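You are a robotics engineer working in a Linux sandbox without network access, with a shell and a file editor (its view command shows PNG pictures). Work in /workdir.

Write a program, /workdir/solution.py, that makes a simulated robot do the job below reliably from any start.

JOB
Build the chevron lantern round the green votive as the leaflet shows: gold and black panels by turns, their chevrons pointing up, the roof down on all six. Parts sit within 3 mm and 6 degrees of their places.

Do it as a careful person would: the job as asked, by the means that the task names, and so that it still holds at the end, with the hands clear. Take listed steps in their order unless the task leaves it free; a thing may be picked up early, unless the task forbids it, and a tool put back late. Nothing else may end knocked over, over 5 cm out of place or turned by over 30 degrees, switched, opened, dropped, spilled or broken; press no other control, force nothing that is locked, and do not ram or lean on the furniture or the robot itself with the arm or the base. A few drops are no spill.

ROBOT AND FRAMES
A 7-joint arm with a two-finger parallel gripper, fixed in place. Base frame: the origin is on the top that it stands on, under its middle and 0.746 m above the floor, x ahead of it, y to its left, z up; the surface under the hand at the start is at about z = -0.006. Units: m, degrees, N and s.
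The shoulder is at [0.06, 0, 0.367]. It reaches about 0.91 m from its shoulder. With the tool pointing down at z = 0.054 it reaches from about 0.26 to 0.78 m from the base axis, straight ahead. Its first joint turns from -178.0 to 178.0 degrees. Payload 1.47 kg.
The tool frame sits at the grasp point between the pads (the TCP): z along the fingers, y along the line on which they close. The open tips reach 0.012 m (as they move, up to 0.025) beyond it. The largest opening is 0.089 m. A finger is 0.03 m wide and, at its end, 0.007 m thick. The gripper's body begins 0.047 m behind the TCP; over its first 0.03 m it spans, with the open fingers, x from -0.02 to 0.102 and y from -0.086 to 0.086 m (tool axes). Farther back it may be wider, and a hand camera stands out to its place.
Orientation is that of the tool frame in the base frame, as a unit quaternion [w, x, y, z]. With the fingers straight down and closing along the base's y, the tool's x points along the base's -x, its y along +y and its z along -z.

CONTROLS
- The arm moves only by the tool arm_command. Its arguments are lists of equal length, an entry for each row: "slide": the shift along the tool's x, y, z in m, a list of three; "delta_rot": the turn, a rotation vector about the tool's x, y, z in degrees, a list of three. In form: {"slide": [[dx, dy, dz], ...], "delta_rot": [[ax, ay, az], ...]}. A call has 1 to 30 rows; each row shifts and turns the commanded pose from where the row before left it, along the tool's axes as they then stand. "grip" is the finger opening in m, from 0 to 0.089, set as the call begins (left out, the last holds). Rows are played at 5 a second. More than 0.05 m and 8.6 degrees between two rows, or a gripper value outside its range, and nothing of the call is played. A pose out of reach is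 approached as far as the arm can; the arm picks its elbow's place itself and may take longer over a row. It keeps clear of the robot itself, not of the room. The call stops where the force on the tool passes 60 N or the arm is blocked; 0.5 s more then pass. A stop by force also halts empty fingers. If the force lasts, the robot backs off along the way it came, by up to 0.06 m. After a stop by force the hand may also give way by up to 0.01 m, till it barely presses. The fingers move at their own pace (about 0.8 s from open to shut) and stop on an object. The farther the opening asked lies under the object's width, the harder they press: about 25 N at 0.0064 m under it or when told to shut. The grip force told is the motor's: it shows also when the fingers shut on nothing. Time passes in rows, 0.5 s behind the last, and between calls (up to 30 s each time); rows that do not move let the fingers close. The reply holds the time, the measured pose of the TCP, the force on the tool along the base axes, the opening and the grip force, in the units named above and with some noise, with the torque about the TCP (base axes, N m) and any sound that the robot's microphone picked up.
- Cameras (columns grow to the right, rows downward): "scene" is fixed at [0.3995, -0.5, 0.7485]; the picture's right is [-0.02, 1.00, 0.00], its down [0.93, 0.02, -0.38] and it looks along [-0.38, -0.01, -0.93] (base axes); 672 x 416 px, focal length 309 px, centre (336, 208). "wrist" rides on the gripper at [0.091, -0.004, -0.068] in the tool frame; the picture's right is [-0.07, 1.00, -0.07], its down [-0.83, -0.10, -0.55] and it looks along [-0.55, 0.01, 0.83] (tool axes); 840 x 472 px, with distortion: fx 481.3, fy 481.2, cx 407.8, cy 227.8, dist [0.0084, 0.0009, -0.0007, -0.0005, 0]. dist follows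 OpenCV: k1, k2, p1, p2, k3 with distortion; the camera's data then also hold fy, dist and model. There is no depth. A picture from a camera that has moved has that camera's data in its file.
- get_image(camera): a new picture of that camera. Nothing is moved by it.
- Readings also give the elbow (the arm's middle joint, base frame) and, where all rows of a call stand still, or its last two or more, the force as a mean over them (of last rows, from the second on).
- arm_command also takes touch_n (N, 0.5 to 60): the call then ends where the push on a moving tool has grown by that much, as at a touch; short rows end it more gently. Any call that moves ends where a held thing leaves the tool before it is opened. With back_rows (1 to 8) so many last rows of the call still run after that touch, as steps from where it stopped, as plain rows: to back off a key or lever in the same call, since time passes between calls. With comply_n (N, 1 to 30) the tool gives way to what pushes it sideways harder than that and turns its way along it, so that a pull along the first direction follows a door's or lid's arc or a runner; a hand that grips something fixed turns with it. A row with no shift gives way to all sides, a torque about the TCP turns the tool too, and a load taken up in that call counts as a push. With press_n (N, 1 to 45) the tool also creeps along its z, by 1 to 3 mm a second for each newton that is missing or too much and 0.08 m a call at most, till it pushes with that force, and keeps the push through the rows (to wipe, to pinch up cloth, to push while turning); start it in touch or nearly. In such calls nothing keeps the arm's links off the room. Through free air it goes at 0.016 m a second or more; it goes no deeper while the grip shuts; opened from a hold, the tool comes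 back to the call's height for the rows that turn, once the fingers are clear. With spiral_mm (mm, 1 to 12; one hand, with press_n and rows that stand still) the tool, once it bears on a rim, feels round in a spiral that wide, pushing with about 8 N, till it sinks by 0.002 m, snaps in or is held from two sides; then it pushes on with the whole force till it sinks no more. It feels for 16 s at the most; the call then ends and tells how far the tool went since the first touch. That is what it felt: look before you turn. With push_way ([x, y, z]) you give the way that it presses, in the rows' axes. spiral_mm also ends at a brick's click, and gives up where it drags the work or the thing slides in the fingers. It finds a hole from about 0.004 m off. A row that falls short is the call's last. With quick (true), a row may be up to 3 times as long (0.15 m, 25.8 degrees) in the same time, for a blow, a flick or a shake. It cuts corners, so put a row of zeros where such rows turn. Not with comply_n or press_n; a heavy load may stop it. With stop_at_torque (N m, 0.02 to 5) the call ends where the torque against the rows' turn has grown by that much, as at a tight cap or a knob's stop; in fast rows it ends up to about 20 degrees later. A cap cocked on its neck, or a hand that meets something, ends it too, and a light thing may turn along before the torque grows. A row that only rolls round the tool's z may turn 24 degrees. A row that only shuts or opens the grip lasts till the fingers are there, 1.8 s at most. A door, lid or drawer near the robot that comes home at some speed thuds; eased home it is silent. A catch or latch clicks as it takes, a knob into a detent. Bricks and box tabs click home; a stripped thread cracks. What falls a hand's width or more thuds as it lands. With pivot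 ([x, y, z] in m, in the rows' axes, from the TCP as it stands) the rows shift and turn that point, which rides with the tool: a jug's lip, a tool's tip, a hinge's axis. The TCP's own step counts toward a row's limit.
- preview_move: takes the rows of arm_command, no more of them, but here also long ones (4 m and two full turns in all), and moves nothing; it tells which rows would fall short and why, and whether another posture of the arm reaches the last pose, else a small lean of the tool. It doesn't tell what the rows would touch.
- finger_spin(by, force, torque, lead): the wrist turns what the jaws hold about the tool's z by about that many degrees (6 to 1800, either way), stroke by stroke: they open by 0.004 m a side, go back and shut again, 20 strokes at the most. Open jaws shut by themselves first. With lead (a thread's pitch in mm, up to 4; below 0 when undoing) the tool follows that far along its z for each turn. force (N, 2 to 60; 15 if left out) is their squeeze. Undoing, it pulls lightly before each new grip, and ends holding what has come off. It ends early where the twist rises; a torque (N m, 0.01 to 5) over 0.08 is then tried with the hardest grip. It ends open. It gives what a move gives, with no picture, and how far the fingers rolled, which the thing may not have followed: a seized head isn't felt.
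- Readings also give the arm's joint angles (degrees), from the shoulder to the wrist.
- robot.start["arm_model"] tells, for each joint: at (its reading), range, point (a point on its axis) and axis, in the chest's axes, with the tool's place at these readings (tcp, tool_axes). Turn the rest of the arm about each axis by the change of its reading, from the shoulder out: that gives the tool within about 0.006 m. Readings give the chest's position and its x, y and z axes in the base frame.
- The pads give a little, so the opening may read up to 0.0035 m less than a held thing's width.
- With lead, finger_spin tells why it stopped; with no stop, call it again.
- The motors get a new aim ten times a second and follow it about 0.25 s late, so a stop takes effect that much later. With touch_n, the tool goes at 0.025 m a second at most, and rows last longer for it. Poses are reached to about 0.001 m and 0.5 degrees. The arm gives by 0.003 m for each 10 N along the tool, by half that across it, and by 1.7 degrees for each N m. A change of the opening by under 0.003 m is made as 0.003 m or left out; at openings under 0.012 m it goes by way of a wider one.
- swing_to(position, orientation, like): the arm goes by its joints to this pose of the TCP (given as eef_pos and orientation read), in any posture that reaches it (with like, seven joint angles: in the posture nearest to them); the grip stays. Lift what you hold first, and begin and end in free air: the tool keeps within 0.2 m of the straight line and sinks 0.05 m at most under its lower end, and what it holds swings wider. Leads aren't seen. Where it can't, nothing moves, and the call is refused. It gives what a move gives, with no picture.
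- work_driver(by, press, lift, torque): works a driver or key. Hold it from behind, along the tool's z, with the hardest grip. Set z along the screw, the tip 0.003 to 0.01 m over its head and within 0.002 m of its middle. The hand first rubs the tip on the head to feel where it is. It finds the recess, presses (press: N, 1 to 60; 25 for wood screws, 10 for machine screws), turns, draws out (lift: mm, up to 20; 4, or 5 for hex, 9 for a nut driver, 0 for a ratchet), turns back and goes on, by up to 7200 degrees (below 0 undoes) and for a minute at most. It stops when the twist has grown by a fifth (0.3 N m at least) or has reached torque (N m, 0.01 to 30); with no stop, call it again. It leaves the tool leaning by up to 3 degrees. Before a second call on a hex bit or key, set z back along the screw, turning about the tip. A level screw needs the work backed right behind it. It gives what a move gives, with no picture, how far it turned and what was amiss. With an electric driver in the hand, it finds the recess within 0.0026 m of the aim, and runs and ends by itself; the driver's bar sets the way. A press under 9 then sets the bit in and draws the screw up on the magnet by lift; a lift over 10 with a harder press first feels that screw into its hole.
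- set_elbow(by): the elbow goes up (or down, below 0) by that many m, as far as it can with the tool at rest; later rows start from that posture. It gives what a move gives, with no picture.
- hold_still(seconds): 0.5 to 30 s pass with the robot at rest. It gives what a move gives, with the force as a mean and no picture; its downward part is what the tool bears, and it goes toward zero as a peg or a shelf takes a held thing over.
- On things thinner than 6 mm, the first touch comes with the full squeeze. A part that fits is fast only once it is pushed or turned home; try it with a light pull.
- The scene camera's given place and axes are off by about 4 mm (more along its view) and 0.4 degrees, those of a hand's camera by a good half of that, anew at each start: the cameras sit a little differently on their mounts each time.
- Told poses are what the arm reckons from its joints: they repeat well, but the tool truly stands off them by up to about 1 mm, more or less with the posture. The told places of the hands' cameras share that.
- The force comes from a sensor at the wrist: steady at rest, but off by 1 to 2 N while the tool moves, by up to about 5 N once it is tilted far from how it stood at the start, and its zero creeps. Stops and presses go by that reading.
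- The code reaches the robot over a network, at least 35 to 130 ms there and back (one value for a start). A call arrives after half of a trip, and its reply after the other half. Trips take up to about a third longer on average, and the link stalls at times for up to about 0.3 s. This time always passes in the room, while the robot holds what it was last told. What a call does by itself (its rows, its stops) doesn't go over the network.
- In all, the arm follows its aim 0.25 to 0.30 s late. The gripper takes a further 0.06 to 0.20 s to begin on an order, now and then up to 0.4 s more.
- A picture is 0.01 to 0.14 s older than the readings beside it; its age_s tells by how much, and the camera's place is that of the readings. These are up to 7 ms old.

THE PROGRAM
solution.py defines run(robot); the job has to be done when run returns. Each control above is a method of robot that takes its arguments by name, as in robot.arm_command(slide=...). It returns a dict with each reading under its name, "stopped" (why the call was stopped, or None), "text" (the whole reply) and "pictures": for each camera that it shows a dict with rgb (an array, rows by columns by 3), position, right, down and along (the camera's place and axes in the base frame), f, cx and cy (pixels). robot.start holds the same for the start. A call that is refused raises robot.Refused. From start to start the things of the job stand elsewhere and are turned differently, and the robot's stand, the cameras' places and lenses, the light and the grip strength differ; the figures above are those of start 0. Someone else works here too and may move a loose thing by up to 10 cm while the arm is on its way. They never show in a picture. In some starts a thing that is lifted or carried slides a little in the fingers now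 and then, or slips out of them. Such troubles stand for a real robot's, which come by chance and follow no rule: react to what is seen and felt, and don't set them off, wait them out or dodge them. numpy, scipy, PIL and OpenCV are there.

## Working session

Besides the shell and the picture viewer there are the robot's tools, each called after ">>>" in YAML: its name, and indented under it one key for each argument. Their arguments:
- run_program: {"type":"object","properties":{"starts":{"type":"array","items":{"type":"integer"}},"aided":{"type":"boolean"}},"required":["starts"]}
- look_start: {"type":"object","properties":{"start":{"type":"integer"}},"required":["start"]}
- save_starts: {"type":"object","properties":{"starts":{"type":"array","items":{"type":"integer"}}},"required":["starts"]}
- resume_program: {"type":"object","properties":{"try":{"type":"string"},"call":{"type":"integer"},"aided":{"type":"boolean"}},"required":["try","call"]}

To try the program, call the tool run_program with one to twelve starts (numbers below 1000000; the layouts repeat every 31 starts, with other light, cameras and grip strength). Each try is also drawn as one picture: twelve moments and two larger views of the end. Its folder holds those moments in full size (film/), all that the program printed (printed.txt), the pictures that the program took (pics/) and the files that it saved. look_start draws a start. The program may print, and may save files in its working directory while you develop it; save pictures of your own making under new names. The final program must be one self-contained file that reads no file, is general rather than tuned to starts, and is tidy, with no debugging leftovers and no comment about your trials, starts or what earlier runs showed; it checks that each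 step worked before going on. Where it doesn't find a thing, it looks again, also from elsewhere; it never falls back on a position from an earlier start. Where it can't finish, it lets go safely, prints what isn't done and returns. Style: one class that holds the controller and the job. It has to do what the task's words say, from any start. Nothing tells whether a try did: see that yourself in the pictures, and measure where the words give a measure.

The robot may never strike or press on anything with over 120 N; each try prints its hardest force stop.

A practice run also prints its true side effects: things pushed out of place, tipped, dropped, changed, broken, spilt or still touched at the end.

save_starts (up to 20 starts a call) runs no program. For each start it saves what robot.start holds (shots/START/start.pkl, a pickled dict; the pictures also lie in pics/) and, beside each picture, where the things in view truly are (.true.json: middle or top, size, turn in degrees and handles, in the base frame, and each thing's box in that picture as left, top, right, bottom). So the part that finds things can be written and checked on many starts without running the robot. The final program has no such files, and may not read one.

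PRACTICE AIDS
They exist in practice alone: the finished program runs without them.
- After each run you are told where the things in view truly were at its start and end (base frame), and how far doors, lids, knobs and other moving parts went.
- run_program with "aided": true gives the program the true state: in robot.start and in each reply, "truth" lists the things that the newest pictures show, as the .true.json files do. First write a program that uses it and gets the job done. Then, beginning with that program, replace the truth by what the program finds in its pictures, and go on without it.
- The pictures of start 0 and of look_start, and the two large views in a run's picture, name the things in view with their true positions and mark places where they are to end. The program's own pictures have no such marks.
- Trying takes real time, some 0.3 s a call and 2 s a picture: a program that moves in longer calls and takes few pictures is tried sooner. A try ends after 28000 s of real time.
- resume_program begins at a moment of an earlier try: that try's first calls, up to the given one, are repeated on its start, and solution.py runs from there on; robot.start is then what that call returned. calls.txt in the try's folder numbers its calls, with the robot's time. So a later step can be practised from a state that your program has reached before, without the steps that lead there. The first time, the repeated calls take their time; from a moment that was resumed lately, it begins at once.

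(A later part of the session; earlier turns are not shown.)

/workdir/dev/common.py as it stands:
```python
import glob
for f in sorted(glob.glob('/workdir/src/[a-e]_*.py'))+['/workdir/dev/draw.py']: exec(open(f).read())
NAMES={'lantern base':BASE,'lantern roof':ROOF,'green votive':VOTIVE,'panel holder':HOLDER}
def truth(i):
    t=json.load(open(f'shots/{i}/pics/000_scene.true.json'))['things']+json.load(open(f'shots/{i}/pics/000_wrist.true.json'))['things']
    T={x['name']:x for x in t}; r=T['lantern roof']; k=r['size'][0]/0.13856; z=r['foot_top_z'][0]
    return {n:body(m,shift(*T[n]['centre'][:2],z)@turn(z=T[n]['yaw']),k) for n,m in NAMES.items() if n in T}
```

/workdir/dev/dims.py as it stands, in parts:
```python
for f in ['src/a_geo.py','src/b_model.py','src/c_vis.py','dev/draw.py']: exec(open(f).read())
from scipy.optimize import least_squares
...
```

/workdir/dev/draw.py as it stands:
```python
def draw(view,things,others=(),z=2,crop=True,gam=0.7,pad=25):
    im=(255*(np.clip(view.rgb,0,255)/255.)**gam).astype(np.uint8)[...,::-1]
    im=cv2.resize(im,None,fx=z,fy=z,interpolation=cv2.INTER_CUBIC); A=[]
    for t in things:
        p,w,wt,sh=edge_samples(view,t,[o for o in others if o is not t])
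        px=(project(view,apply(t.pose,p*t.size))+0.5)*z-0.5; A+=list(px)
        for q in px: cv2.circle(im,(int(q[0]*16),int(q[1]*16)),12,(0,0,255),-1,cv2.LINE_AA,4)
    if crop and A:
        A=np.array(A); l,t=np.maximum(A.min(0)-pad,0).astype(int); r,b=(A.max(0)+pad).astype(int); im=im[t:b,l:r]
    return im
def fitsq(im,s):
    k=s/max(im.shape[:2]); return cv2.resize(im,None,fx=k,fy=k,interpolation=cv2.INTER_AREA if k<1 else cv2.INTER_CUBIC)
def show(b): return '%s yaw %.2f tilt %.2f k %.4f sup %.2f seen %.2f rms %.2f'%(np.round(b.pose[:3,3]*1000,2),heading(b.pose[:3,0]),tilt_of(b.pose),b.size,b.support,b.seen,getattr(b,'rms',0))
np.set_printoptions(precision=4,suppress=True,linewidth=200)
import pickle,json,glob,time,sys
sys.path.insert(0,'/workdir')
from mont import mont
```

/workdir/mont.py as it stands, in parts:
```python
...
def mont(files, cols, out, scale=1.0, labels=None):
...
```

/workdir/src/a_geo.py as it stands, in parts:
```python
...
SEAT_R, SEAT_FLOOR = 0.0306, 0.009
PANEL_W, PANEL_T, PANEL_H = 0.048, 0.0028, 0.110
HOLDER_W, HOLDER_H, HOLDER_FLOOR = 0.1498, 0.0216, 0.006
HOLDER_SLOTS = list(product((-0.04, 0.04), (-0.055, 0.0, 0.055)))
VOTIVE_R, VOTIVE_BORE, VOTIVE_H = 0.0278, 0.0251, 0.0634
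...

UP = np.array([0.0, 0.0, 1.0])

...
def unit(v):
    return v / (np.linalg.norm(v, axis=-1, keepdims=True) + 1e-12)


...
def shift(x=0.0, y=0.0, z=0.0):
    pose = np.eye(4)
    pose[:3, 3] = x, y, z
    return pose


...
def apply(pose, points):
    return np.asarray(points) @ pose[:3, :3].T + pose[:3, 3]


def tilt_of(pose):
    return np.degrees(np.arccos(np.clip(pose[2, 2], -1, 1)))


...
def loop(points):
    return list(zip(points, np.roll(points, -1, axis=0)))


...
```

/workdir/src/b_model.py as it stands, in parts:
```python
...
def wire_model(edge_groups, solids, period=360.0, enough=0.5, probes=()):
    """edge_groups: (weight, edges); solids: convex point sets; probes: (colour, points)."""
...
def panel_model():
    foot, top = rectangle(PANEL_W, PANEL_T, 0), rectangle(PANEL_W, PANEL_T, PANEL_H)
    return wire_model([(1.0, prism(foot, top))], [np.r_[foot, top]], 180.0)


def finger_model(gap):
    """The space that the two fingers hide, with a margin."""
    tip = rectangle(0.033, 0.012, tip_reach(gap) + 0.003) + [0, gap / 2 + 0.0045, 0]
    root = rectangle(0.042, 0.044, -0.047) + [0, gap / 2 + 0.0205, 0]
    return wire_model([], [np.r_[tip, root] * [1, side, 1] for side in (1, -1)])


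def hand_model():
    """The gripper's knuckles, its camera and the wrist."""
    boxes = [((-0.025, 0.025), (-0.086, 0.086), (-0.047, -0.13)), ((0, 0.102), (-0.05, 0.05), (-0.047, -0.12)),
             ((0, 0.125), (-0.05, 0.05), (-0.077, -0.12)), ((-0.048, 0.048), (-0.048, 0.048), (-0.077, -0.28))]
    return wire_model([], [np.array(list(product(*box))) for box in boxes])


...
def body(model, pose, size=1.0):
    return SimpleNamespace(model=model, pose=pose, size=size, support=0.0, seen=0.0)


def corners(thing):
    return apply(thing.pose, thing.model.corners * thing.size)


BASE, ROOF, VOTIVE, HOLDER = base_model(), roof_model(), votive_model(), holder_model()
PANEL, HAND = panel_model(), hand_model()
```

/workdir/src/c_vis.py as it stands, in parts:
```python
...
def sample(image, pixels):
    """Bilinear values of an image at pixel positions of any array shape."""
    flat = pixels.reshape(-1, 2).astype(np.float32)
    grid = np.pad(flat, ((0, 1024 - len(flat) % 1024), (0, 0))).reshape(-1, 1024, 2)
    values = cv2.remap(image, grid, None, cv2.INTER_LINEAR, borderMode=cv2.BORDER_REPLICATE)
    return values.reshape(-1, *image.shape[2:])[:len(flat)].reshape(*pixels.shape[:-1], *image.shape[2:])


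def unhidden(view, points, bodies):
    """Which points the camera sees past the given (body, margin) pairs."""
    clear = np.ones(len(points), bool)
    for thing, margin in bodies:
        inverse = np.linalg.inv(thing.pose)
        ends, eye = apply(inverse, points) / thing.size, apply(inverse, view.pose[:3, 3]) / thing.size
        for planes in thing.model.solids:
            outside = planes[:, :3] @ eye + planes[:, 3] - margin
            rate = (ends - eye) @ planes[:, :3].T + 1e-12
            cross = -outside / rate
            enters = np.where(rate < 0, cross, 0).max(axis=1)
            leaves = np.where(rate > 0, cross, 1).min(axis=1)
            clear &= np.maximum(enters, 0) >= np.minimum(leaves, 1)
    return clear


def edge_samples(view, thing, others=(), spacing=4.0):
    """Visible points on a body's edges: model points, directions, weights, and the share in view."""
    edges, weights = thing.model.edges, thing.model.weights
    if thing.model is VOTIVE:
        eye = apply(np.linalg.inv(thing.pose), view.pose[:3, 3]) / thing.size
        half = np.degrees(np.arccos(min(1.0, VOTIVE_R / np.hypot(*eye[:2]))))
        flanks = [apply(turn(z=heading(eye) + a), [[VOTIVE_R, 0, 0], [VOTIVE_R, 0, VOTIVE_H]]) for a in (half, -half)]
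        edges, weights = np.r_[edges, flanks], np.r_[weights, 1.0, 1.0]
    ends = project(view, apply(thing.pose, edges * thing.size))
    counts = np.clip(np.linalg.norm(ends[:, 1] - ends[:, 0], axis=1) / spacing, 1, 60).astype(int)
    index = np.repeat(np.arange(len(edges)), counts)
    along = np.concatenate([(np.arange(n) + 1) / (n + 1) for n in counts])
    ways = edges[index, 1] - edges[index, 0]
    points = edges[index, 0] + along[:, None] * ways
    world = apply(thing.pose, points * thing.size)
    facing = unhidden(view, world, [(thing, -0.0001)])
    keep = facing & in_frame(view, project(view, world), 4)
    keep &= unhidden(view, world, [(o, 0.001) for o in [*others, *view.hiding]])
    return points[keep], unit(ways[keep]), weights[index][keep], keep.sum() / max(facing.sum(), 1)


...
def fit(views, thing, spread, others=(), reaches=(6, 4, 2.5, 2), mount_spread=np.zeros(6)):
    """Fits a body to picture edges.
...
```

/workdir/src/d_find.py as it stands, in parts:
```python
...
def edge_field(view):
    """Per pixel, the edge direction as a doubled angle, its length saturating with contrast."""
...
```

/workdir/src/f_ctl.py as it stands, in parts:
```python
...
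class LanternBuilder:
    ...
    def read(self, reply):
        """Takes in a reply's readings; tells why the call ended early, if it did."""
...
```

>>> run_program:
  starts: [22,23,24,25,26,27]
  aided: true

```text
start 22: the program ran to its end; ended at 71 s after 32 calls; force stops 0; side effects: the hand isn't clear of lantern panel1; picture: runs/019_start22/film.png
truly, at the start (base frame, m): green votive middle [0.549, 0.27, 0.025], turned 113.0 degrees; gold chevron panel middle [0.291, 0.394, 0.053], turned 20.0 degrees; black chevron panel middle [0.217, 0.366, 0.053], turned 20.0 degrees; gold chevron panel middle [0.254, 0.496, 0.053], turned 20.0 degrees; black chevron panel middle [0.198, 0.418, 0.053], turned 20.0 degrees; gold chevron panel middle [0.179, 0.469, 0.053], turned 20.0 degrees; black chevron panel middle [0.272, 0.445, 0.053], turned 20.0 degrees; lantern roof middle [0.68, 0.457, 0.024], turned 109.0 degrees; lantern base middle [0.508, 0.432, 0.003], turned 38.0 degrees; panel holder middle [0.236, 0.429, 0.004], turned 20.0 degrees
truly, at the end (base frame, m): green votive middle [0.549, 0.27, 0.025], turned 113.0 degrees; gold chevron panel middle [0.291, 0.394, 0.053], turned 20.0 degrees; black chevron panel middle [0.219, 0.36, 0.053], turned 20.0 degrees; gold chevron panel middle [0.254, 0.496, 0.053], turned 20.0 degrees; black chevron panel middle [0.211, 0.388, 0.058], turned 19.0 degrees; gold chevron panel middle [0.179, 0.469, 0.053], turned 20.0 degrees; black chevron panel middle [0.272, 0.445, 0.053], turned 20.0 degrees; lantern roof middle [0.68, 0.457, 0.024], turned 109.0 degrees; panel holder middle [0.236, 0.429, 0.004], turned 20.0 degrees; pump stem middle [0.045, 0.384, 0.075], turned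 14.0 degrees; pump head middle [0.054, 0.266, 0.004], turned -33.0 degrees; pump holder middle [0.013, 0.375, 0.023], turned 14.0 degrees; pump stem middle [-0.02, 0.368, 0.075], turned 14.0 degrees; pump head middle [-0.009, 0.249, 0.004], turned 22.0 degrees; lantern base middle [0.508, 0.432, 0.003], turned 38.0 degrees; lantern leaflet middle [0.373, 0.671, 0.118], turned 14.0 degrees

start 23: the program ran to its end; ended at 123 s after 60 calls; force stops 0; side effects: lantern panel1 was dropped, not set down; picture: runs/019_start23/film.png
truly, at the start (base frame, m): green votive middle [0.541, -0.503, 0.027], turned -174.0 degrees; gold chevron panel middle [0.232, -0.223, 0.055], turned -65.0 degrees; black chevron panel middle [0.2, -0.154, 0.055], turned -65.0 degrees; gold chevron panel middle [0.327, -0.178, 0.055], turned -65.0 degrees; black chevron panel middle [0.247, -0.132, 0.055], turned -65.0 degrees; gold chevron panel middle [0.294, -0.109, 0.055], turned -65.0 degrees; black chevron panel middle [0.279, -0.2, 0.055], turned -65.0 degrees; lantern roof middle [0.614, -0.385, 0.026], turned -178.0 degrees; lantern base middle [0.43, -0.284, 0.007], turned -62.0 degrees; lantern leaflet middle [0.635, -0.016, 0.122], turned -51.0 degrees; panel holder middle [0.261, -0.167, 0.007], turned -65.0 degrees; pump stem middle [0.311, 0.122, 0.084], turned -50.0 degrees
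truly, at the end (base frame, m): green votive middle [0.541, -0.503, 0.027], turned -174.0 degrees; gold chevron panel middle [0.227, -0.226, 0.055], turned -65.0 degrees; black chevron panel middle [0.201, -0.153, 0.055], turned -65.0 degrees; gold chevron panel middle [0.381, -0.143, 0.009], turned -53.0 degrees; black chevron panel middle [0.247, -0.131, 0.055], turned -65.0 degrees; gold chevron panel middle [0.294, -0.109, 0.055], turned -65.0 degrees; black chevron panel middle [0.28, -0.2, 0.055], turned -65.0 degrees; lantern roof middle [0.614, -0.385, 0.026], turned -178.0 degrees; panel holder middle [0.261, -0.167, 0.007], turned -65.0 degrees; pump stem middle [0.311, 0.122, 0.084], turned -50.0 degrees; lantern base middle [0.43, -0.284, 0.007], turned -62.0 degrees; pump stem middle [0.265, 0.176, 0.084], turned -50.0 degrees; pump head middle [0.209, 0.085, 0.009], turned -12.0 degrees; lantern leaflet middle [0.635, -0.016, 0.122], turned -51.0 degrees; pump holder middle [0.287, 0.149, 0.029], turned -50.0 degrees

start 24: the program ran to its end; ended at 70 s after 32 calls; force stops 0; side effects: the hand isn't clear of lantern panel4; picture: runs/019_start24/film.png
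truly, at the start (base frame, m): green votive middle [0.756, -0.071, 0.025], turned -110.0 degrees; gold chevron panel middle [0.395, 0.069, 0.056], turned 4.0 degrees; black chevron panel middle [0.39, 0.128, 0.056], turned 4.0 degrees; gold chevron panel middle [0.476, 0.134, 0.056], turned 4.0 degrees; black chevron panel middle [0.481, 0.075, 0.056], turned 4.0 degrees; gold chevron panel middle [0.386, 0.187, 0.056], turned 4.0 degrees; black chevron panel middle [0.472, 0.194, 0.056], turned 4.0 degrees; lantern roof middle [0.882, 0.192, 0.024], turned 1.0 degrees; panel holder middle [0.433, 0.129, 0.002], turned 4.0 degrees; pump head middle [0.258, 0.147, 0.001], turned 48.0 degrees
truly, at the end (base frame, m): green votive middle [0.756, -0.071, 0.025], turned -110.0 degrees; gold chevron panel middle [0.395, 0.061, 0.056], turned 4.0 degrees; black chevron panel middle [0.39, 0.125, 0.02], turned 4.0 degrees; gold chevron panel middle [0.476, 0.135, 0.056], turned 4.0 degrees; black chevron panel middle [0.481, 0.075, 0.056], turned 4.0 degrees; gold chevron panel middle [0.386, 0.19, 0.056], turned 4.0 degrees; black chevron panel middle [0.472, 0.194, 0.056], turned 4.0 degrees; lantern roof middle [0.882, 0.192, 0.024], turned 1.0 degrees; panel holder middle [0.433, 0.129, 0.002], turned 4.0 degrees; pump head middle [0.258, 0.147, 0.001], turned 48.0 degrees; pump stem middle [0.273, 0.35, 0.069], turned 2.0 degrees; pump head middle [0.206, 0.217, 0.001], turned -43.0 degrees; pump stem middle [0.211, 0.349, 0.069], turned 2.0 degrees; pump holder middle [0.243, 0.349, 0.019], turned 2.0 degrees; lantern base middle [0.634, 0.125, 0.002], turned -62.0 degrees; pump collar middle [0.035, 0.237, 0.0], turned -32.0 degrees

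start 25: the program ran to its end; ended at 66 s after 31 calls; force stops 0; side effects: the hand isn't clear of lantern panel0; picture: runs/019_start25/film.png
truly, at the start (base frame, m): green votive middle [0.635, 0.288, 0.022], turned -170.0 degrees; gold chevron panel middle [0.287, 0.316, 0.049], turned 24.0 degrees; black chevron panel middle [0.266, 0.362, 0.049], turned 24.0 degrees; gold chevron panel middle [0.355, 0.346, 0.049], turned 24.0 degrees; black chevron panel middle [0.334, 0.393, 0.049], turned 24.0 degrees; gold chevron panel middle [0.313, 0.439, 0.049], turned 24.0 degrees; black chevron panel middle [0.245, 0.409, 0.049], turned 24.0 degrees; lantern roof middle [0.676, 0.48, 0.021], turned -4.0 degrees; panel holder middle [0.301, 0.375, 0.003], turned 24.0 degrees; pump stem middle [0.053, 0.415, 0.076], turned 61.0 degrees; pump stem middle [0.021, 0.355, 0.076], turned 61.0 degrees; pump head middle [0.078, 0.263, 0.005], turned -17.0 degrees; lantern base middle [0.512, 0.303, 0.002], turned -5.0 degrees; pump holder middle [0.037, 0.384, 0.024], turned 61.0 degrees; lantern leaflet middle [0.376, 0.639, 0.118], turned 7.0 degrees; pump head middle [-0.017, 0.259, 0.005], turned 8.0 degrees
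truly, at the end (base frame, m): green votive middle [0.635, 0.288, 0.022], turned -170.0 degrees; gold chevron panel middle [0.287, 0.317, 0.049], turned 24.0 degrees; black chevron panel middle [0.335, 0.362, 0.015], turned 113.0 degrees; gold chevron panel middle [0.357, 0.341, 0.049], turned 24.0 degrees; black chevron panel middle [0.334, 0.393, 0.049], turned 24.0 degrees; gold chevron panel middle [0.313, 0.439, 0.049], turned 24.0 degrees; black chevron panel middle [0.245, 0.409, 0.049], turned 24.0 degrees; lantern roof middle [0.676, 0.48, 0.021], turned -4.0 degrees; panel holder middle [0.301, 0.375, 0.003], turned 24.0 degrees; pump head middle [0.078, 0.263, 0.005], turned -17.0 degrees; pump stem middle [0.053, 0.415, 0.076], turned 61.0 degrees; lantern base middle [0.512, 0.303, 0.002], turned -5.0 degrees; pump stem middle [0.021, 0.355, 0.076], turned 61.0 degrees; pump holder middle [0.037, 0.384, 0.024], turned 61.0 degrees; pump head middle [-0.017, 0.259, 0.005], turned 8.0 degrees; lantern leaflet middle [0.376, 0.639, 0.118], turned 7.0 degrees

start 26: the program ran to its end; ended at 125 s after 60 calls; force stops 0; side effects: lantern panel2 was dropped, not set down; picture: runs/019_start26/film.png
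truly, at the start (base frame, m): green votive middle [0.671, -0.018, 0.027], turned -176.0 degrees; gold chevron panel middle [0.419, 0.257, 0.057], turned -14.0 degrees; black chevron panel middle [0.405, 0.203, 0.057], turned -14.0 degrees; gold chevron panel middle [0.511, 0.291, 0.057], turned -14.0 degrees; black chevron panel middle [0.484, 0.183, 0.057], turned -14.0 degrees; gold chevron panel middle [0.432, 0.311, 0.057], turned -14.0 degrees; black chevron panel middle [0.497, 0.237, 0.057], turned -14.0 degrees; lantern roof middle [0.832, 0.171, 0.026], turned -170.0 degrees
truly, at the end (base frame, m): green votive middle [0.671, -0.018, 0.027], turned -176.0 degrees; gold chevron panel middle [0.43, 0.247, 0.061], turned -13.0 degrees; black chevron panel middle [0.405, 0.203, 0.057], turned -14.0 degrees; gold chevron panel middle [0.51, 0.284, 0.057], turned -14.0 degrees; black chevron panel middle [0.468, 0.119, 0.009], turned -35.0 degrees; gold chevron panel middle [0.432, 0.311, 0.057], turned -14.0 degrees; black chevron panel middle [0.497, 0.237, 0.057], turned -14.0 degrees; lantern roof middle [0.832, 0.171, 0.026], turned -170.0 degrees; panel holder middle [0.458, 0.244, 0.006], turned -14.0 degrees; pump head middle [0.253, 0.227, 0.006], turned -36.0 degrees; lantern base middle [0.667, 0.183, 0.006], turned -4.0 degrees; lantern leaflet middle [0.805, 0.432, 0.118], turned -9.0 degrees

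start 27: the program ran to its end; ended at 105 s after 48 calls; force stops 0; side effects: the hand isn't clear of lantern panel3; picture: runs/019_start27/film.png
truly, at the start (base frame, m): green votive middle [0.711, 0.252, 0.023], turned -158.0 degrees; gold chevron panel middle [0.23, 0.194, 0.05], turned -12.0 degrees; black chevron panel middle [0.315, 0.23, 0.05], turned -12.0 degrees; gold chevron panel middle [0.326, 0.281, 0.05], turned -12.0 degrees; black chevron panel middle [0.241, 0.245, 0.05], turned -12.0 degrees; gold chevron panel middle [0.304, 0.179, 0.05], turned -12.0 degrees; black chevron panel middle [0.252, 0.296, 0.05], turned -12.0 degrees; lantern roof middle [0.704, 0.406, 0.022], turned -111.0 degrees; panel holder middle [0.278, 0.235, 0.003], turned -12.0 degrees; lantern base middle [0.491, 0.374, 0.002], turned 17.0 degrees
truly, at the end (base frame, m): green votive middle [0.711, 0.252, 0.023], turned -158.0 degrees; gold chevron panel middle [0.23, 0.195, 0.05], turned -12.0 degrees; black chevron panel middle [0.308, 0.2, 0.054], turned -14.0 degrees; gold chevron panel middle [0.326, 0.281, 0.05], turned -12.0 degrees; black chevron panel middle [0.244, 0.237, 0.065], turned -10.0 degrees; gold chevron panel middle [0.303, 0.173, 0.05], turned -12.0 degrees; black chevron panel middle [0.252, 0.297, 0.05], turned -12.0 degrees; lantern roof middle [0.704, 0.406, 0.022], turned -111.0 degrees; panel holder middle [0.278, 0.235, 0.003], turned -12.0 degrees; pump head middle [0.089, 0.26, 0.004], turned -30.0 degrees; pump stem middle [0.1, 0.395, 0.072], turned 9.0 degrees; pump holder middle [0.068, 0.391, 0.022], turned 9.0 degrees; lantern base middle [0.491, 0.374, 0.002], turned 17.0 degrees; lantern leaflet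 middle [0.359, 0.552, 0.128], turned 17.0 degrees
```

```bash
cd /workdir && cat > dev/drops.py <<'E'
exec(open('dev/common.py').read())
ims=[];lab=[]
for f in sorted(glob.glob('runs/*/drop.pkl')):
    for n,d in enumerate(pickle.load(open(f,'rb'))):
        print(f[5:16],n,[(t['name'][0],t['centre'],t['yaw'],t['tilt'],t['foot_top_z']) for t in d['truth'] if 'chevron panel' in t['name'] and t['tilt']>6])
        for v in d['views'][:1]: ims.append((255*(v.rgb[:380,170:670]/255.)**0.7).astype(np.uint8)[...,::-1]); lab.append(f[14:16]+'.%d'%n)
mont(ims,4,'tmp/p.png',0.7,lab)
E
python3 dev/drops.py
```

```text
019_start22 0 [('b', [0.211, 0.388, 0.058], 19.0, 35, [0.01, 0.106])]
019_start23 0 []
019_start23 1 [('g', [0.381, -0.143, 0.009], -53.0, 102, [-0.004, 0.022])]
019_start23 2 [('g', [0.381, -0.143, 0.009], -53.0, 102, [-0.004, 0.022])]
019_start24 0 [('b', [0.39, 0.125, 0.02], 4.0, 86, [0.014, 0.026])]
019_start25 0 [('b', [0.335, 0.362, 0.015], 113.0, 90, [0.013, 0.016])]
019_start26 0 [('g', [0.43, 0.247, 0.061], -13.0, 18, [0.001, 0.121])]
019_start26 1 [('g', [0.43, 0.247, 0.061], -13.0, 18, [0.001, 0.121]), ('b', [0.468, 0.119, 0.009], -35.0, 102, [-0.005, 0.024])]
019_start26 2 [('g', [0.43, 0.247, 0.061], -13.0, 18, [0.001, 0.121]), ('b', [0.468, 0.119, 0.009], -35.0, 102, [-0.005, 0.024])]
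019_start27 0 [('b', [0.308, 0.2, 0.054], -14.0, 35, [0.008, 0.1])]
019_start27 1 [('b', [0.308, 0.2, 0.054], -14.0, 35, [0.008, 0.1])]
```

View /workdir/tmp/p.png

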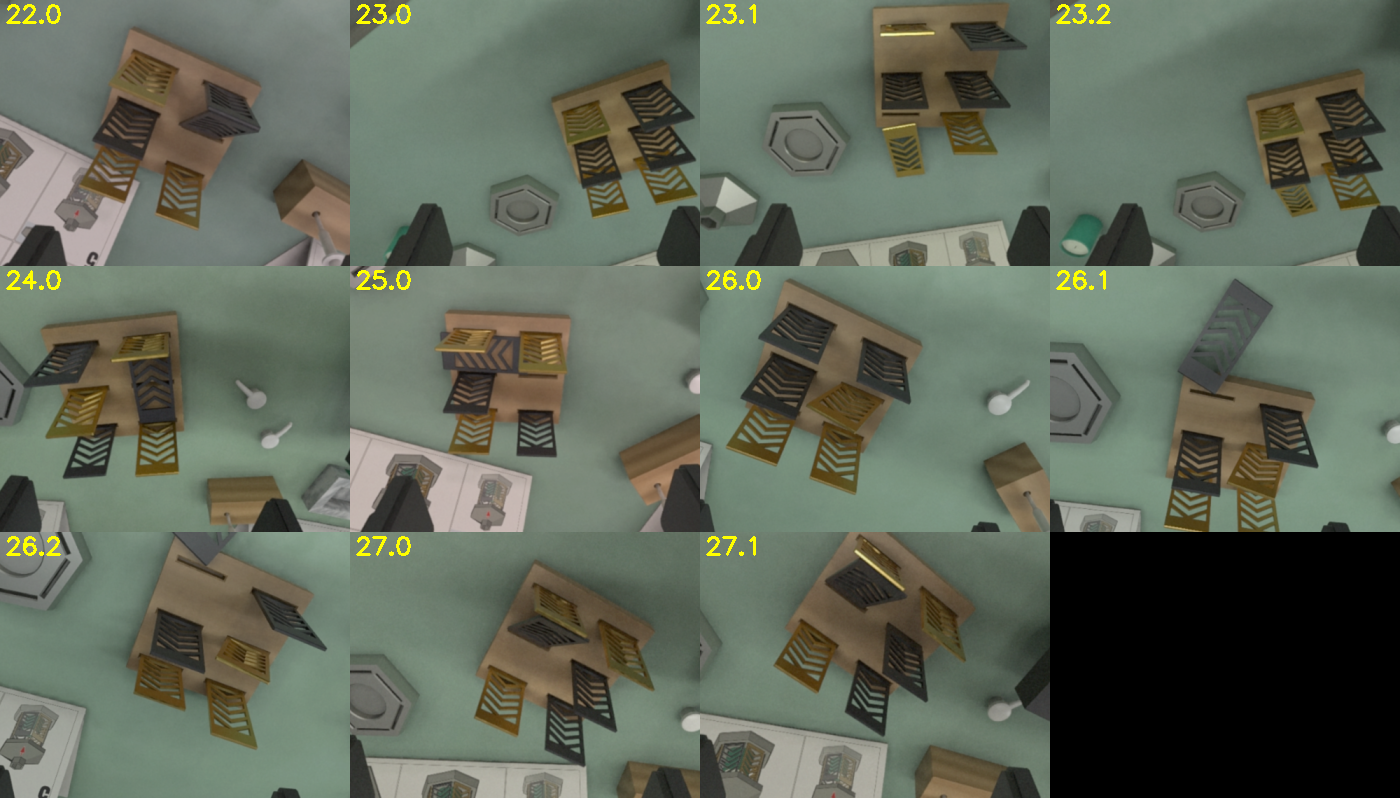

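```bash
cd /workdir && python3 - <<'E'
s=open('src/a_geo.py').read()
s=s.replace('''HOLDER_W, HOLDER_H, HOLDER_FLOOR''','''WINDOW_W, WINDOW_SILL, WINDOW_HEAD = 0.040, 0.023, 0.096
CHEVRON_APEX, CHEVRON_PITCH, CHEVRON_BAR, CHEVRON_SLOPE = 0.0393, 0.0135, 0.0046, 0.66
HOLDER_W, HOLDER_H, HOLDER_FLOOR''',1)
open('src/a_geo.py','w').write(s)
s=open('src/b_model.py').read()
s=s.replace('''def finger_model''','''def fretwork(y):
    """The edges of a panel's window and chevrons, in a plane parallel to its faces."""
    half = WINDOW_W / 2
    edges = [((0, WINDOW_SILL), (half, WINDOW_SILL)), ((0.3 * half, WINDOW_HEAD), (half, WINDOW_HEAD))]
    for i, side in product(range(5), (-0.5, 0.5)):
        apex = CHEVRON_APEX + i * CHEVRON_PITCH + side * CHEVRON_BAR
        edges.append(((0, apex), (half, apex - half * CHEVRON_SLOPE)))
    return [[(x * mirror, y, z) for x, z in edge] for edge in edges for mirror in (1, -1)]


def fretted_panel_model():
    faces = fretwork(-PANEL_T / 2) + fretwork(PANEL_T / 2)
    return wire_model([(1.0, PANEL.edges), (0.5, faces)], [PANEL.corners], 180.0)


def finger_model''')
s=s.replace('''PANEL, HAND = panel_model(), hand_model()''','''PANEL, HAND = panel_model(), hand_model()
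FRETTED = fretted_panel_model()''')
open('src/b_model.py','w').write(s)
s=open('src/c_vis.py').read()
a=s.index('def unhidden'); b=s.index('def edge_samples')
s=s[:a]+'''def sight(view, points, bodies):
    """The share of the way from the camera to each point that is free of the (body, margin) pairs."""
    free = np.ones(len(points))
    for thing, margin in bodies:
        inverse = np.linalg.inv(thing.pose)
        ends, eye = apply(inverse, points) / thing.size, apply(inverse, view.pose[:3, 3]) / thing.size
        for planes in thing.model.solids:
            outside = planes[:, :3] @ eye + planes[:, 3] - margin
            rate = (ends - eye) @ planes[:, :3].T + 1e-12
            cross = -outside / rate
            enters = np.where(rate < 0, cross, 0).max(axis=1, initial=0)
            leaves = np.where(rate > 0, cross, 1).min(axis=1)
            free = np.where(enters < np.minimum(leaves, free), enters, free)
    return free


def unhidden(view, points, bodies):
    return sight(view, points, bodies) == 1


'''+s[b:]
open('src/c_vis.py','w').write(s)
E
cat > src/e_seek.py <<'E'
def pattern_scores(layers, centres, axes, points, ways):
    """How well edge points match the views' edge fields, for many poses at once.

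    Each layer is a view with an image of its edge field and of the depth up to which it sees.
    """
    total = 0.0
    for view, image in layers:
        seen_axes = (view.pose[:3, :3].T @ axes).astype(np.float32)
        origin = ((centres - view.pose[:3, 3]) @ view.pose[:3, :3]).astype(np.float32)
        x, y, z = np.moveaxis(seen_axes @ points.T + origin[:, :, None], 1, 0)
        dx, dy, dz = np.moveaxis(seen_axes @ ways.T, 1, 0)
        u, v = dx * z - x * dz, dy * z - y * dz
        values = sample(image, np.stack([x / z, y / z], -1) * view.focal + view.centre)
        match = (values[..., 0] * (v * v - u * u) - values[..., 1] * 2 * u * v) / (u * u + v * v + 1e-9)
        facing = np.abs((seen_axes[:, :, 1] * unit(origin)).sum(1))
        total += (match * (z < values[..., 2])).mean(1) * np.minimum(2 * facing, 1)
    return total


def seek_panel(views, place, size, others):
    """Fits of a panel that lies in any way near a place on the table, the best first.

    Many random poses are scored; the better ones climb through ever sharper edge fields.
    """
    random, count, middle = np.random.default_rng(0), 600000, PANEL_H / 2 * UP
    edges = (np.array(fretwork(0) + 3 * loop(PANEL.corners[[0, 1, 5, 4]] * [1, 0, 1])) - middle) * size
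    edges = np.r_[edges[4:24:5], edges[5:24:5], edges, edges]
    points = np.float32(edges[:, 0] + random.uniform(0.15, 0.85, (len(edges), 1)) * (edges[:, 1] - edges[:, 0]))
    ways = np.float32(unit(edges[:, 1] - edges[:, 0]))
    images = []
    for view in views:
        rows, columns = np.indices(view.rgb.shape[:2]).reshape(2, -1)
        rays = apply(view.pose, np.c_[(np.c_[columns, rows] - view.centre) / view.focal, np.ones(len(rows))])
        depth = sight(view, rays, [(o, 0.005 if o.model is PANEL else -0.002) for o in [*others, *view.hiding]])
        images.append((edge_field(view), np.pad(np.float32(depth).reshape(view.rgb.shape[:2])[1:-1, 1:-1], 1)))

    def blurred(blur):
        return [(v, np.dstack([cv2.GaussianBlur(f, (0, 0), blur), d])) for v, (f, d) in zip(views, images)]

    slants = random.normal(0, 1, (count, 2)) * random.choice([8, 60], (count, 2)) + [90, 0]
    axes = Rotation.from_euler("ZXZ", np.c_[random.uniform(0, 360, count), slants], degrees=True).as_matrix()
    rests = random.choice([0, 0, 0, 0.01, HOLDER_H, HOLDER_H, HOLDER_H, SEAT_FLOOR + VOTIVE_H], count)
    heights = (rests + np.abs(axes[:, 2]) @ [PANEL_W, PANEL_T, PANEL_H] / 2) * size
    centres = place + np.c_[random.normal(0, 1, (count, 2)) * random.choice([0.04, 0.12], (count, 1)), heights]
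    layers = blurred(5)
    scores = np.concatenate([pattern_scores(layers, c, a, points[:8], ways[:8])
                             for c, a in zip(np.split(centres, 30), np.split(axes, 30))])
    for keep, blur, rounds in ((30000, 4, 0), (1500, 3, 25), (400, 1.5, 60), (100, 0.7, 100)):
        best, layers = np.argsort(-scores)[:keep], blurred(blur)
        centres, axes = centres[best], axes[best]
        scores = pattern_scores(layers, centres, axes, points, ways)
        for _ in range(rounds):
            stride = blur * random.uniform(0.2, 1.2, (keep, 1))
            hop = axes[:, :, 2] * CHEVRON_PITCH * size * np.round(random.normal(0, 0.6, (keep, 1))) / 2
            moved = centres + hop + 0.001 * stride * random.normal(size=(keep, 3))
            turned = axes @ Rotation.from_rotvec([0.03, 0.02, 0.05] * stride * random.normal(size=(keep, 3))).as_matrix()
            trial = pattern_scores(layers, moved, turned, points, ways)
            better = trial > scores
            centres[better], axes[better], scores[better] = moved[better], turned[better], trial[better]
    found = []
    while len(found) < 4 and scores.max() > 0:
        pose = shift(*centres[scores.argmax()])
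        pose[:3, :3] = axes[scores.argmax()]
        found.append(fit(views, body(FRETTED, pose @ shift(*-middle * size), size), FREELY, others, (4, 3, 2)))
        found[-1].raw = scores.max()  #DBG
        scores[np.linalg.norm(centres - pose[:3, 3], axis=1) < 0.004] = 0
    return sorted(found, key=lambda panel: -panel.support * min(1.0, 2.5 * panel.seen))


E
sed -i 's/^UP = np.array(\[0.0, 0.0, 1.0\])/&\nFREELY = [0.003, 0.003, 0.003, 4, 4, 4, 0]  # the spread of a fit in all six directions/' src/a_geo.py
cat > dev/seek.py <<'E'
exec(open('dev/common.py').read())
MODELS = {"base": BASE, "votive": VOTIVE, "holder": HOLDER, "roof": ROOF}
ims=[];lab=[]
for f in sorted(glob.glob('runs/*/drop.pkl')):
    extra=[]
    for n,d in enumerate(pickle.load(open(f,'rb'))):
        k=d['size']; V=d['views']
        for v in V: v.rgb=np.float32(v.rgb)
        others=[body(MODELS[n_],p,k) for n_,p in d['parts'].items()]+[body(PANEL,p,k) for p in d['panels']]+extra
        t0=time.time(); F=seek_panel(V,np.r_[d['place'][:2],d['table_z']],k,others); t1=time.time()-t0
        T=[t for t in d['truth'] if 'chevron panel' in t['name']]
        p=F[0]; c=corners(p).mean(0); t=min(T,key=lambda t:np.linalg.norm(t['centre']-c))
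        print(f[14:16],n,'%.0fs'%t1,'err',((c-t['centre'])*1000).round(1),'tilt %.0f/%d'%(tilt_of(p.pose),t['tilt']),[('%.2f %.2f %.2f %.0f'%(q.raw,q.support,q.seen,1000*np.linalg.norm(corners(q).mean(0)-c))) for q in F],flush=True)
        extra.append(body(PANEL,p.pose,k))
        for v in V: ims.append(fitsq(draw(v,[p],others),220)); lab.append(f[14:16]+'.%d'%n)
mont(ims,6,'tmp/p.png',1,lab)
E
python3 dev/seek.py
```

```text
22 0 4s err [-0.  -0.7 -1.6] tilt 35/35 ['1.16 0.66 0.73 0', '1.03 0.61 0.68 14', '1.03 0.45 0.71 4', '1.04 0.37 0.78 4']
23 0 3s err [ 1.4  0.  -1.3] tilt 6/3 ['1.42 0.68 0.92 0', '1.37 0.57 0.87 6', '1.44 0.55 0.94 14']
23 1 3s err [-1.4 -1.3  0.7] tilt 102/102 ['2.61 0.83 1.00 0']
23 2 4s err [-2.1  0.2  7. ] tilt 104/102 ['2.10 0.58 0.92 0', '1.74 0.55 0.93 14', '1.77 0.54 0.92 4', '1.93 0.39 0.93 4']
24 0 3s err [-1.   2.4 -1. ] tilt 85/86 ['1.55 0.90 0.73 0']
25 0 3s err [-1.9  0.3 -0.4] tilt 89/90 ['1.09 0.79 0.65 0', '0.99 0.53 0.58 6', '0.91 0.46 0.65 10', '0.80 0.26 1.00 111']
26 0 4s err [ 0.9 -1.4  1.7] tilt 19/18 ['1.23 0.73 0.93 0', '1.33 0.73 0.93 4', '1.28 0.54 0.96 7', '1.30 0.50 0.98 10']
26 1 4s err [1.5 1.3 1.7] tilt 101/102 ['2.00 0.78 1.00 0']
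26 2 4s err [ 0.2  2.3 -1.5] tilt 8/5 ['1.34 0.61 0.91 0', '1.31 0.54 0.90 4', '1.27 0.49 0.93 8', '1.32 0.45 0.94 14']
27 0 4s err [1.2 1.5 0.8] tilt 35/35 ['1.32 0.67 0.75 0', '1.04 0.63 0.69 13', '1.04 0.50 0.77 4', '1.05 0.45 0.74 3']
27 1 4s err [1.8 2.5 1.1] tilt 0/0 ['1.17 0.61 0.94 0', '1.15 0.55 1.00 9', '1.14 0.45 1.00 4']
```

```bash
cd /workdir && grep -B5 -A5 'insertion failed' runs/017_start2/log.txt runs/016_start10/log.txt runs/016_start18/log.txt -h | grep -v '^  look' | cut -c1-190; grep -h '^ slid' runs/017_*/log.txt | awk '{printf "%s ", $2}'
```

```text
   panel holder 2 sup 0.99 seen 0.64 [-1.03 0.27 0.12 2.64 -0.01 -0.06]
clasp gap 0.0028 want 0.0028 [-0.4 0.4 0. ] [ 0.01 0.38 0.18 -0.07 0.19 0.04] [ 29. 15.8 -4.7 142.6 2.9 21.6 30.1]
#104 wrist
  refit base [672. 91.1 -1.1] yaw 17.97 tilt 0.00 k 1.0036 sup 0.99 seen 0.38 rms 0.19 moved [-0.17 0.31 0.01 0. 0. 0.04]
! insertion failed [ 6.63 0.2 6.33 0.21 -4.63 0.05]
#109 wrist
  refit base [671.3 90.9 -1.1] yaw 17.78 tilt 0.00 k 1.0036 sup 0.99 seen 0.37 rms 0.22 moved [-0.76 0.03 0. 0. 0. -0.19]
 slid -0.9 [-0.1 0.8 0.5]
 down at [ 1.41 0.45 -0.57 0.31 -0.09 -0.22] [-0.4 0.7 0.1] [ 10.8 48. -8.6 86. 9.1 46.7 -19.1]
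--
#87 wrist
  refit base [533.6 299. -1.6] yaw 24.31 tilt 0.00 k 1.0561 sup 1.00 seen 0.37 rms 0.19 moved [ 0.31 -0.38 0. 0. 0. 0.02]
 slid -0.6 [-0.5 -0.6 0.4]
 down at [ 0.64 -0.04 -6.85 -0.13 -0.07 -0.07] [ 0. -0.5 0.4] [ 44.8 29.5 -9.2 116.4 7.7 34.5 -54. ]
! insertion failed [ 0.64 -0.07 9.61 -0.13 -0.07 -0.07]
#95 wrist
  refit base [533.6 298.9 -1.6] yaw 24.32 tilt 0.00 k 1.0561 sup 1.00 seen 0.36 rms 0.17 moved [-0.06 -0.05 -0. 0. 0. 0.01]
 slid 6.0 [-0.4 -0.5 0.6]
 down at [ 0.02 -0.06 -0.15 0.02 -0.24 -0.06] [ 0. -0.8 0.9] [ 43.1 29.4 -7.6 116.4 6.3 34.6 -53.1]
--
   panel holder 1 sup 0.91 seen 0.70 [-0.52 -0.3 -0.13 -2.82 -0.01 -0.22]
clasp gap 0.0028 want 0.0027 [-0.1 0.3 0. ] [ 0.25 0.04 0.09 0.14 -0.01 0.09] [ 35.2 31.1 3.1 117.4 -2.8 31.5 43.8]
#105 wrist
  refit base [610.1 337. -0.9] yaw 9.42 tilt 0.00 k 0.9510 sup 1.00 seen 0.34 rms 0.23 moved [-0.31 0.48 0.01 0. 0. 0.06]
! insertion failed [ 5.67 0.08 6.52 -0.18 -4.83 0.02]
#110 wrist
  refit base [609.7 337.2 -0.9] yaw 9.37 tilt 0.00 k 0.9510 sup 1.00 seen 0.36 rms 0.23 moved [-0.31 0.25 0.01 0. 0. -0.05]
! insertion failed [ 5.94 0.2 5.72 0.03 -4.58 -0.03]
#115 wrist
  refit base [609.9 337.2 -0.9] yaw 9.28 tilt 0.00 k 0.9510 sup 1.00 seen 0.41 rms 0.21 moved [ 0.11 -0.03 0.01 0. 0. -0.08]
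 slid -0.4 [-0.2 -0.2 0.6]
 down at [ 0.11 0.22 -1.89 0.02 -0.22 -0.11] [-1.6 -0.1 -0.1] [25.7 48.3 2.6 85.6 -2.5 46.3 19.9]
-0.9 -0.9 -0.8 -0.7 -1.0 -0.9 -1.0 -0.8 -0.8 -1.0 -0.8 -0.6 -0.4 14.6 -0.2 3.7 -0.2 -0.3 5.4 4.8 4.7 -0.3 -0.8 -0.2 -0.2 -0.7 -1.0 -0.9 -1.0 -0.7 -0.8 -0.9 -0.7 -1.0 -0.9 -0.7 -0.8 -0.7 -0.5 -0.7 -0.7 -0.8 -0.6 -0.9 5.6 3.7 -0.5 -0.8 0.0 -0.6 -0.7 -0.4 -0.4 -0.5 -0.8 -0.8 -0.8 -0.6 -0.8 
```

```bash
cd /workdir && for r in 13 21; do grep -E '^ slid|^ down|^clasp|panel base|refit base' runs/017_start$r/log.txt | cut -c1-150 | sed 's/tilt 0.00 k [0-9.]* //' | sed -n 4,34p | grep -v clasp; echo; done
```

```text
  refit base [506.3 410.6 -3.9] yaw 47.95 sup 1.00 seen 0.68 rms 0.17 moved [-0.58 0.23 -0.01 0. 0. -0. ]
 slid -0.4 [0.3 0. 0.9]
 down at [ 1.42 -0.01 -0.24 -0.09 -0.15 0.1 ] [0. 0.1 1. ] [45.3 44.5 1.8 93.8 -1.9 41.7 0.1]
  refit base [506.7 410.9 -3.9] yaw 47.63 sup 1.00 seen 0.69 rms 0.22 moved [ 0.52 -0.08 -0.01 0. 0. -0.32]
   panel base 0 sup 0.95 seen 0.90 [ 0.25 -0.07 0.01 0.11 0. 0.12]
  refit base [506.6 411.1 -3.9] yaw 47.59 sup 0.95 seen 0.70 rms 0.20 moved [ 0.13 0.18 0.01 0. 0. -0.04]
 slid 14.6 [0.6 0.1 1. ]
 down at [ 0.67 -0.29 0.16 -0.06 -0.03 0.14] [1. 0. 1.2] [ 44.6 37.6 -5. 103.5 4.6 39.1 49.5]
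  refit base [506.7 410.9 -3.9] yaw 47.58 sup 0.94 seen 0.68 rms 0.17 moved [-0.11 -0.19 -0. 0. 0. -0.01]
   panel base 2 sup 0.90 seen 0.79 [-0.05 0.34 -0.01 1.91 0. 0.09]
  refit base [506.9 411.1 -3.9] yaw 47.55 sup 0.99 seen 0.60 rms 0.17 moved [ 0.25 0.01 0. 0. 0. -0.03]
 slid -0.2 [0.5 0.3 1.2]
 down at [ 0.06 0.43 -0.11 0.06 0.04 0.19] [0.2 0.1 1.1] [ 35.3 52.6 7.6 79.2 -7.8 48.8 -62.4]
  refit base [507.1 410.8 -3.8] yaw 47.53 sup 1.00 seen 0.60 rms 0.17 moved [-0.03 -0.39 0.01 0. 0. -0.02]
   panel base 4 sup 0.92 seen 0.80 [-0.17 -0.2 0. -1.5 -0. 0.04]
  refit base [506.9 411.1 -3.9] yaw 47.60 sup 0.99 seen 0.38 rms 0.16 moved [ 0.07 0.32 -0. 0. 0. 0.07]
 slid 3.7 [0.1 0.2 0.8]
 down at [ 0.78 0.02 -0.33 0.13 -0.13 0.04] [0.3 0.1 0.9] [ 40.1 38.6 4.9 103.9 -5. 38.1 -59.8]
  refit base [506.8 411.2 -3.9] yaw 47.56 sup 0.99 seen 0.39 rms 0.18 moved [-0.03 0.2 -0. 0. 0. -0.04]
   panel base 1 sup 0.87 seen 0.67 [ 0.18 0.09 0.01 1.35 0. -0.05]

  refit base [475.2 246.8 -6. ] yaw 31.96 sup 1.00 seen 0.68 rms 0.23 moved [-0.2 -0. 0.01 0. 0. -0.01]
 slid -0.7 [ 0.1 -0.3 0.3]
 down at [ 0.74 0.15 -0.48 0.06 -0.2 -0.14] [0.3 0.1 0.7] [ 33.9 25.7 2.5 125.1 -1.6 29.3 5.4]
  refit base [475.2 247. -5.9] yaw 31.84 sup 0.99 seen 0.69 rms 0.23 moved [ 0.12 0.11 0. 0. 0. -0.12]
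   panel base 0 sup 0.61 seen 0.81 [ 0.07 0.13 -0.03 1.36 0. 0.08]
  refit base [475.3 247.7 -5.9] yaw 31.86 sup 0.93 seen 0.67 rms 0.30 moved [0.46 0.56 0.01 0. 0. 0.02]
 slid -0.8 [0.5 0.2 0.2]
 down at [ 0.92 -0.32 -0.01 0.02 -0.11 -0.32] [ 0.8 -0.8 0.2] [ 27.9 20.1 -0.4 134.7 0.4 25.1 55.3]
  refit base [476. 247.1 -5.9] yaw 31.95 sup 0.96 seen 0.68 rms 0.25 moved [ 0.25 -0.92 -0. 0. 0. 0.09]
   panel base 2 sup 0.92 seen 0.81 [-0.41 0.02 -0.05 -1.03 -0.01 0.2 ]
  refit base [475.8 247.1 -5.9] yaw 32.01 sup 0.97 seen 0.59 rms 0.24 moved [-0.15 0.17 0. 0. 0. 0.06]
 slid -0.9 [ 0. -0.7 0.5]
 down at [ 0.35 0.61 -0.35 0.15 -0.21 0.31] [ 0.5 -0.3 0.3] [ 33.9 31.9 -5.9 114.4 5.5 34.2 -67.3]
  refit base [475.8 247.4 -5.9] yaw 31.95 sup 0.97 seen 0.59 rms 0.25 moved [ 0.1 0.25 0. 0. 0. -0.06]
   panel base 4 sup 0.97 seen 0.81 [-0.15 0.22 -0.04 1.72 0. -0.07]
  refit base [476.4 246.8 -5.9] yaw 31.93 sup 1.00 seen 0.35 rms 0.22 moved [ 0.24 -0.8 0. 0. 0. -0.03]
 slid -0.7 [ 0.1 -0.5 0.5]
 down at [ 0.22 -0.48 0. -0.14 0.05 0.02] [ 0.3 -0.4 0.4] [ 45. 20.3 -10.4 135. 8.3 25. -64.2]
  refit base [476.2 247.6 -5.9] yaw 31.81 sup 0.98 seen 0.38 rms 0.29 moved [ 0.24 0.73 -0. 0. 0. -0.12]
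   panel base 1 sup 0.91 seen 0.79 [ 0.69 -0.3 -0.06 -1.73 0.01 -0.23]
  refit base [476. 248.2 -5.9] yaw 31.72 sup 1.00 seen 0.37 rms 0.24 moved [ 0.15 0.65 0. 0. 0. -0.09]
 slid -1.0 [ 0.2 -0.3 0.3]
 down at [ 1.81 -0.23 -0.49 0.21 -0.3 -0.21] [ 0.7 -0.6 0.2] [ 36.8 27. -11.5 123.5 10.5 30.8 -14.4]
  refit base [477.1 249. -5.9] yaw 31.93 sup 0.99 seen 0.42 rms 0.26 moved [ 1.35 0.06 -0. 0. 0. 0.21]
   panel base 3 sup 0.93 seen 0.68 [-0.43 0.24 -0.04 1.75 -0.01 0.09]
```

```bash
cd /workdir && for r in runs/017_start{2,3,6,7,9,11,12,14,21}; do echo $r; grep -E '^votive down|^seated' $r/log.txt | sed 's/\[[^]]*\] yaw.* k [0-9.]* //' | cut -c1-90 | tr '\n' ' '; echo; grep -E -B3 '^roof down' $r/log.txt | grep look | cut -c1-60 | tr '\n' ' '; grep -E '^roof down|^roof sits' $r/log.txt | sed 's/\[[^]]*\] yaw.* k [0-9.]* //; s/\] \[.*/]/' | tr '\n' ' '; echo; done
```

```text
runs/017_start2
votive down at [ 0.5 0.06 -1.33 -0.07 -0.19 0.17] seated votive sup 0.70 seen 1.00 rms 0.68 [ 0.71 -0.58 -0.17 0. 0. 0. ] 
  look t288 aim err [-0.08 0.05 0.25 0.17 -0.18 -0.17] [ 6.1 roof down at [ -0.12 -0.61 -11.3 -0.11 0.03 0.16] roof sits sup 0.82 seen 0.87 rms 0.24 [ 0.46 0.07 -0.57 0.1 -0.04 0.25] 
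runs/017_start3
votive down at [ 0.69 0.24 0.27 0.11 -0.05 0.05] seated votive sup 0.84 seen 1.00 rms 0.52 [ 1. -0.45 0.16 0. 0. 0. ] 
  look t289 aim err [-0.51 0.28 -0.28 -0.15 -0.25 0.06] [ 40 roof down at [ 0.1 0.02 -11.28 -0.08 -0.12 -0.13] roof sits sup 0.87 seen 0.91 rms 0.15 [-0.02 -0.42 0.04 -0. 0.09 -0.16] 
runs/017_start6
votive down at [ 0.29 -0.16 -1.37 -0.14 -0.2 0.05] seated votive sup 0.63 seen 1.00 rms 0.72 [-0.03 -0.48 -0.25 0. 0. -0. ] 
  look t303 aim err [-0.42 0.02 -0.41 0.13 -0.26 -0.06] [-32 roof down at [ 0.07 -0.45 -11.56 -0.07 0.07 0.14] roof sits sup 0.89 seen 0.75 rms 0.25 [ 0.37 -0.02 -0.68 0.08 -0.02 0.15] 
runs/017_start7
votive down at [ 0.18 0.58 -1.77 -0.08 -0.05 0.09] seated votive sup 0.81 seen 1.00 rms 0.56 [-0.17 0.13 -0.38 0. 0. 0. ] 
  look t288 aim err [ 0.06 0.23 0.15 0.05 0.08 -0.02] [ 5. - roof down at [ 1.24 0.39 -11.88 0.01 -0.57 0.13] roof sits sup 0.75 seen 1.00 rms 0.40 [ 0.66 -0.06 -0.32 -0.01 -0.1 0.13] 
runs/017_start9
votive down at [ 0.51 -0.21 -0.41 0.08 -0.28 -0.2 ] seated votive sup 0.72 seen 1.00 rms 0.62 [ 0.95 -0.4 -0.19 0. 0. 0. ] 
  look t267 aim err [-0.23 0.05 0.05 -0.29 -0.17 -0.2 ] [ -6 roof down at [ 0.12 -0.24 -11.04 -0.06 -0. 0.17] roof sits sup 0.74 seen 1.00 rms 0.64 [ 0.89 -2. 1.61 -0.5 -0.01 0.16] 
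runs/017_start11
votive down at [ 0.03 0.31 -0.88 -0.21 0.04 -0. ] seated votive sup 0.60 seen 1.00 rms 0.73 [ 0.73 -0.77 -0.11 0. 0. -0. ] 
  look t276 aim err [-0.69 0.07 0.1 -0.09 -0.33 0.17] [ 6.3  roof down at [ 0.89 0.06 -10.85 0.22 -0.13 -0.09] roof sits sup 0.69 seen 0.99 rms 0.63 [ 2. 0.09 0.56 0.33 -0.22 -0.25] 
runs/017_start12
votive down at [ 0.94 0.35 -1.62 0.09 0.06 0.24] seated votive sup 0.80 seen 1.00 rms 0.59 [ 0.54 -0.8 -0.03 0. 0. -0. ] 
  look t287 aim err [-0.88 -0. 0.05 -0.31 0.06 -0.1 ] [ 10.5 roof down at [ 0.54 0.37 -12.18 0.1 -0.08 -0.03] roof sits sup 0.93 seen 0.68 rms 0.32 [ 0.15 0.15 -1.13 -0.02 0.21 -0.03] 
runs/017_start14
votive down at [ 0.56 0.29 -0.85 0.09 -0.26 -0.16] seated votive sup 0.87 seen 1.00 rms 0.58 [ 0.99 -0.23 -0.22 0. 0. -0. ] 
  look t283 aim err [-0. -0.23 0.36 0.06 0.11 -0.01] [ 65.1  roof down at [ 0.53 0.05 -10.12 0.2 -0.17 -0.12] roof sits sup 0.84 seen 0.88 rms 0.28 [-0.56 0.46 -0.07 0.04 0.02 -0.05] 
runs/017_start21
votive down at [ 0.32 -0.22 -0.46 0.01 0.03 -0.1 ] seated votive sup 0.71 seen 1.00 rms 0.68 [ 0.95 -0.52 -0.17 0. 0. 0. ] 
  look t273 aim err [-0.71 -0.19 -0.12 0.03 -0.08 -0.12] [ 2 roof down at [ 1.12 0.09 -10.52 0.11 -0.39 0.19] roof sits sup 0.73 seen 1.00 rms 0.45 [-1.6 0.59 -0.42 0.04 0.07 0.02] 
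```

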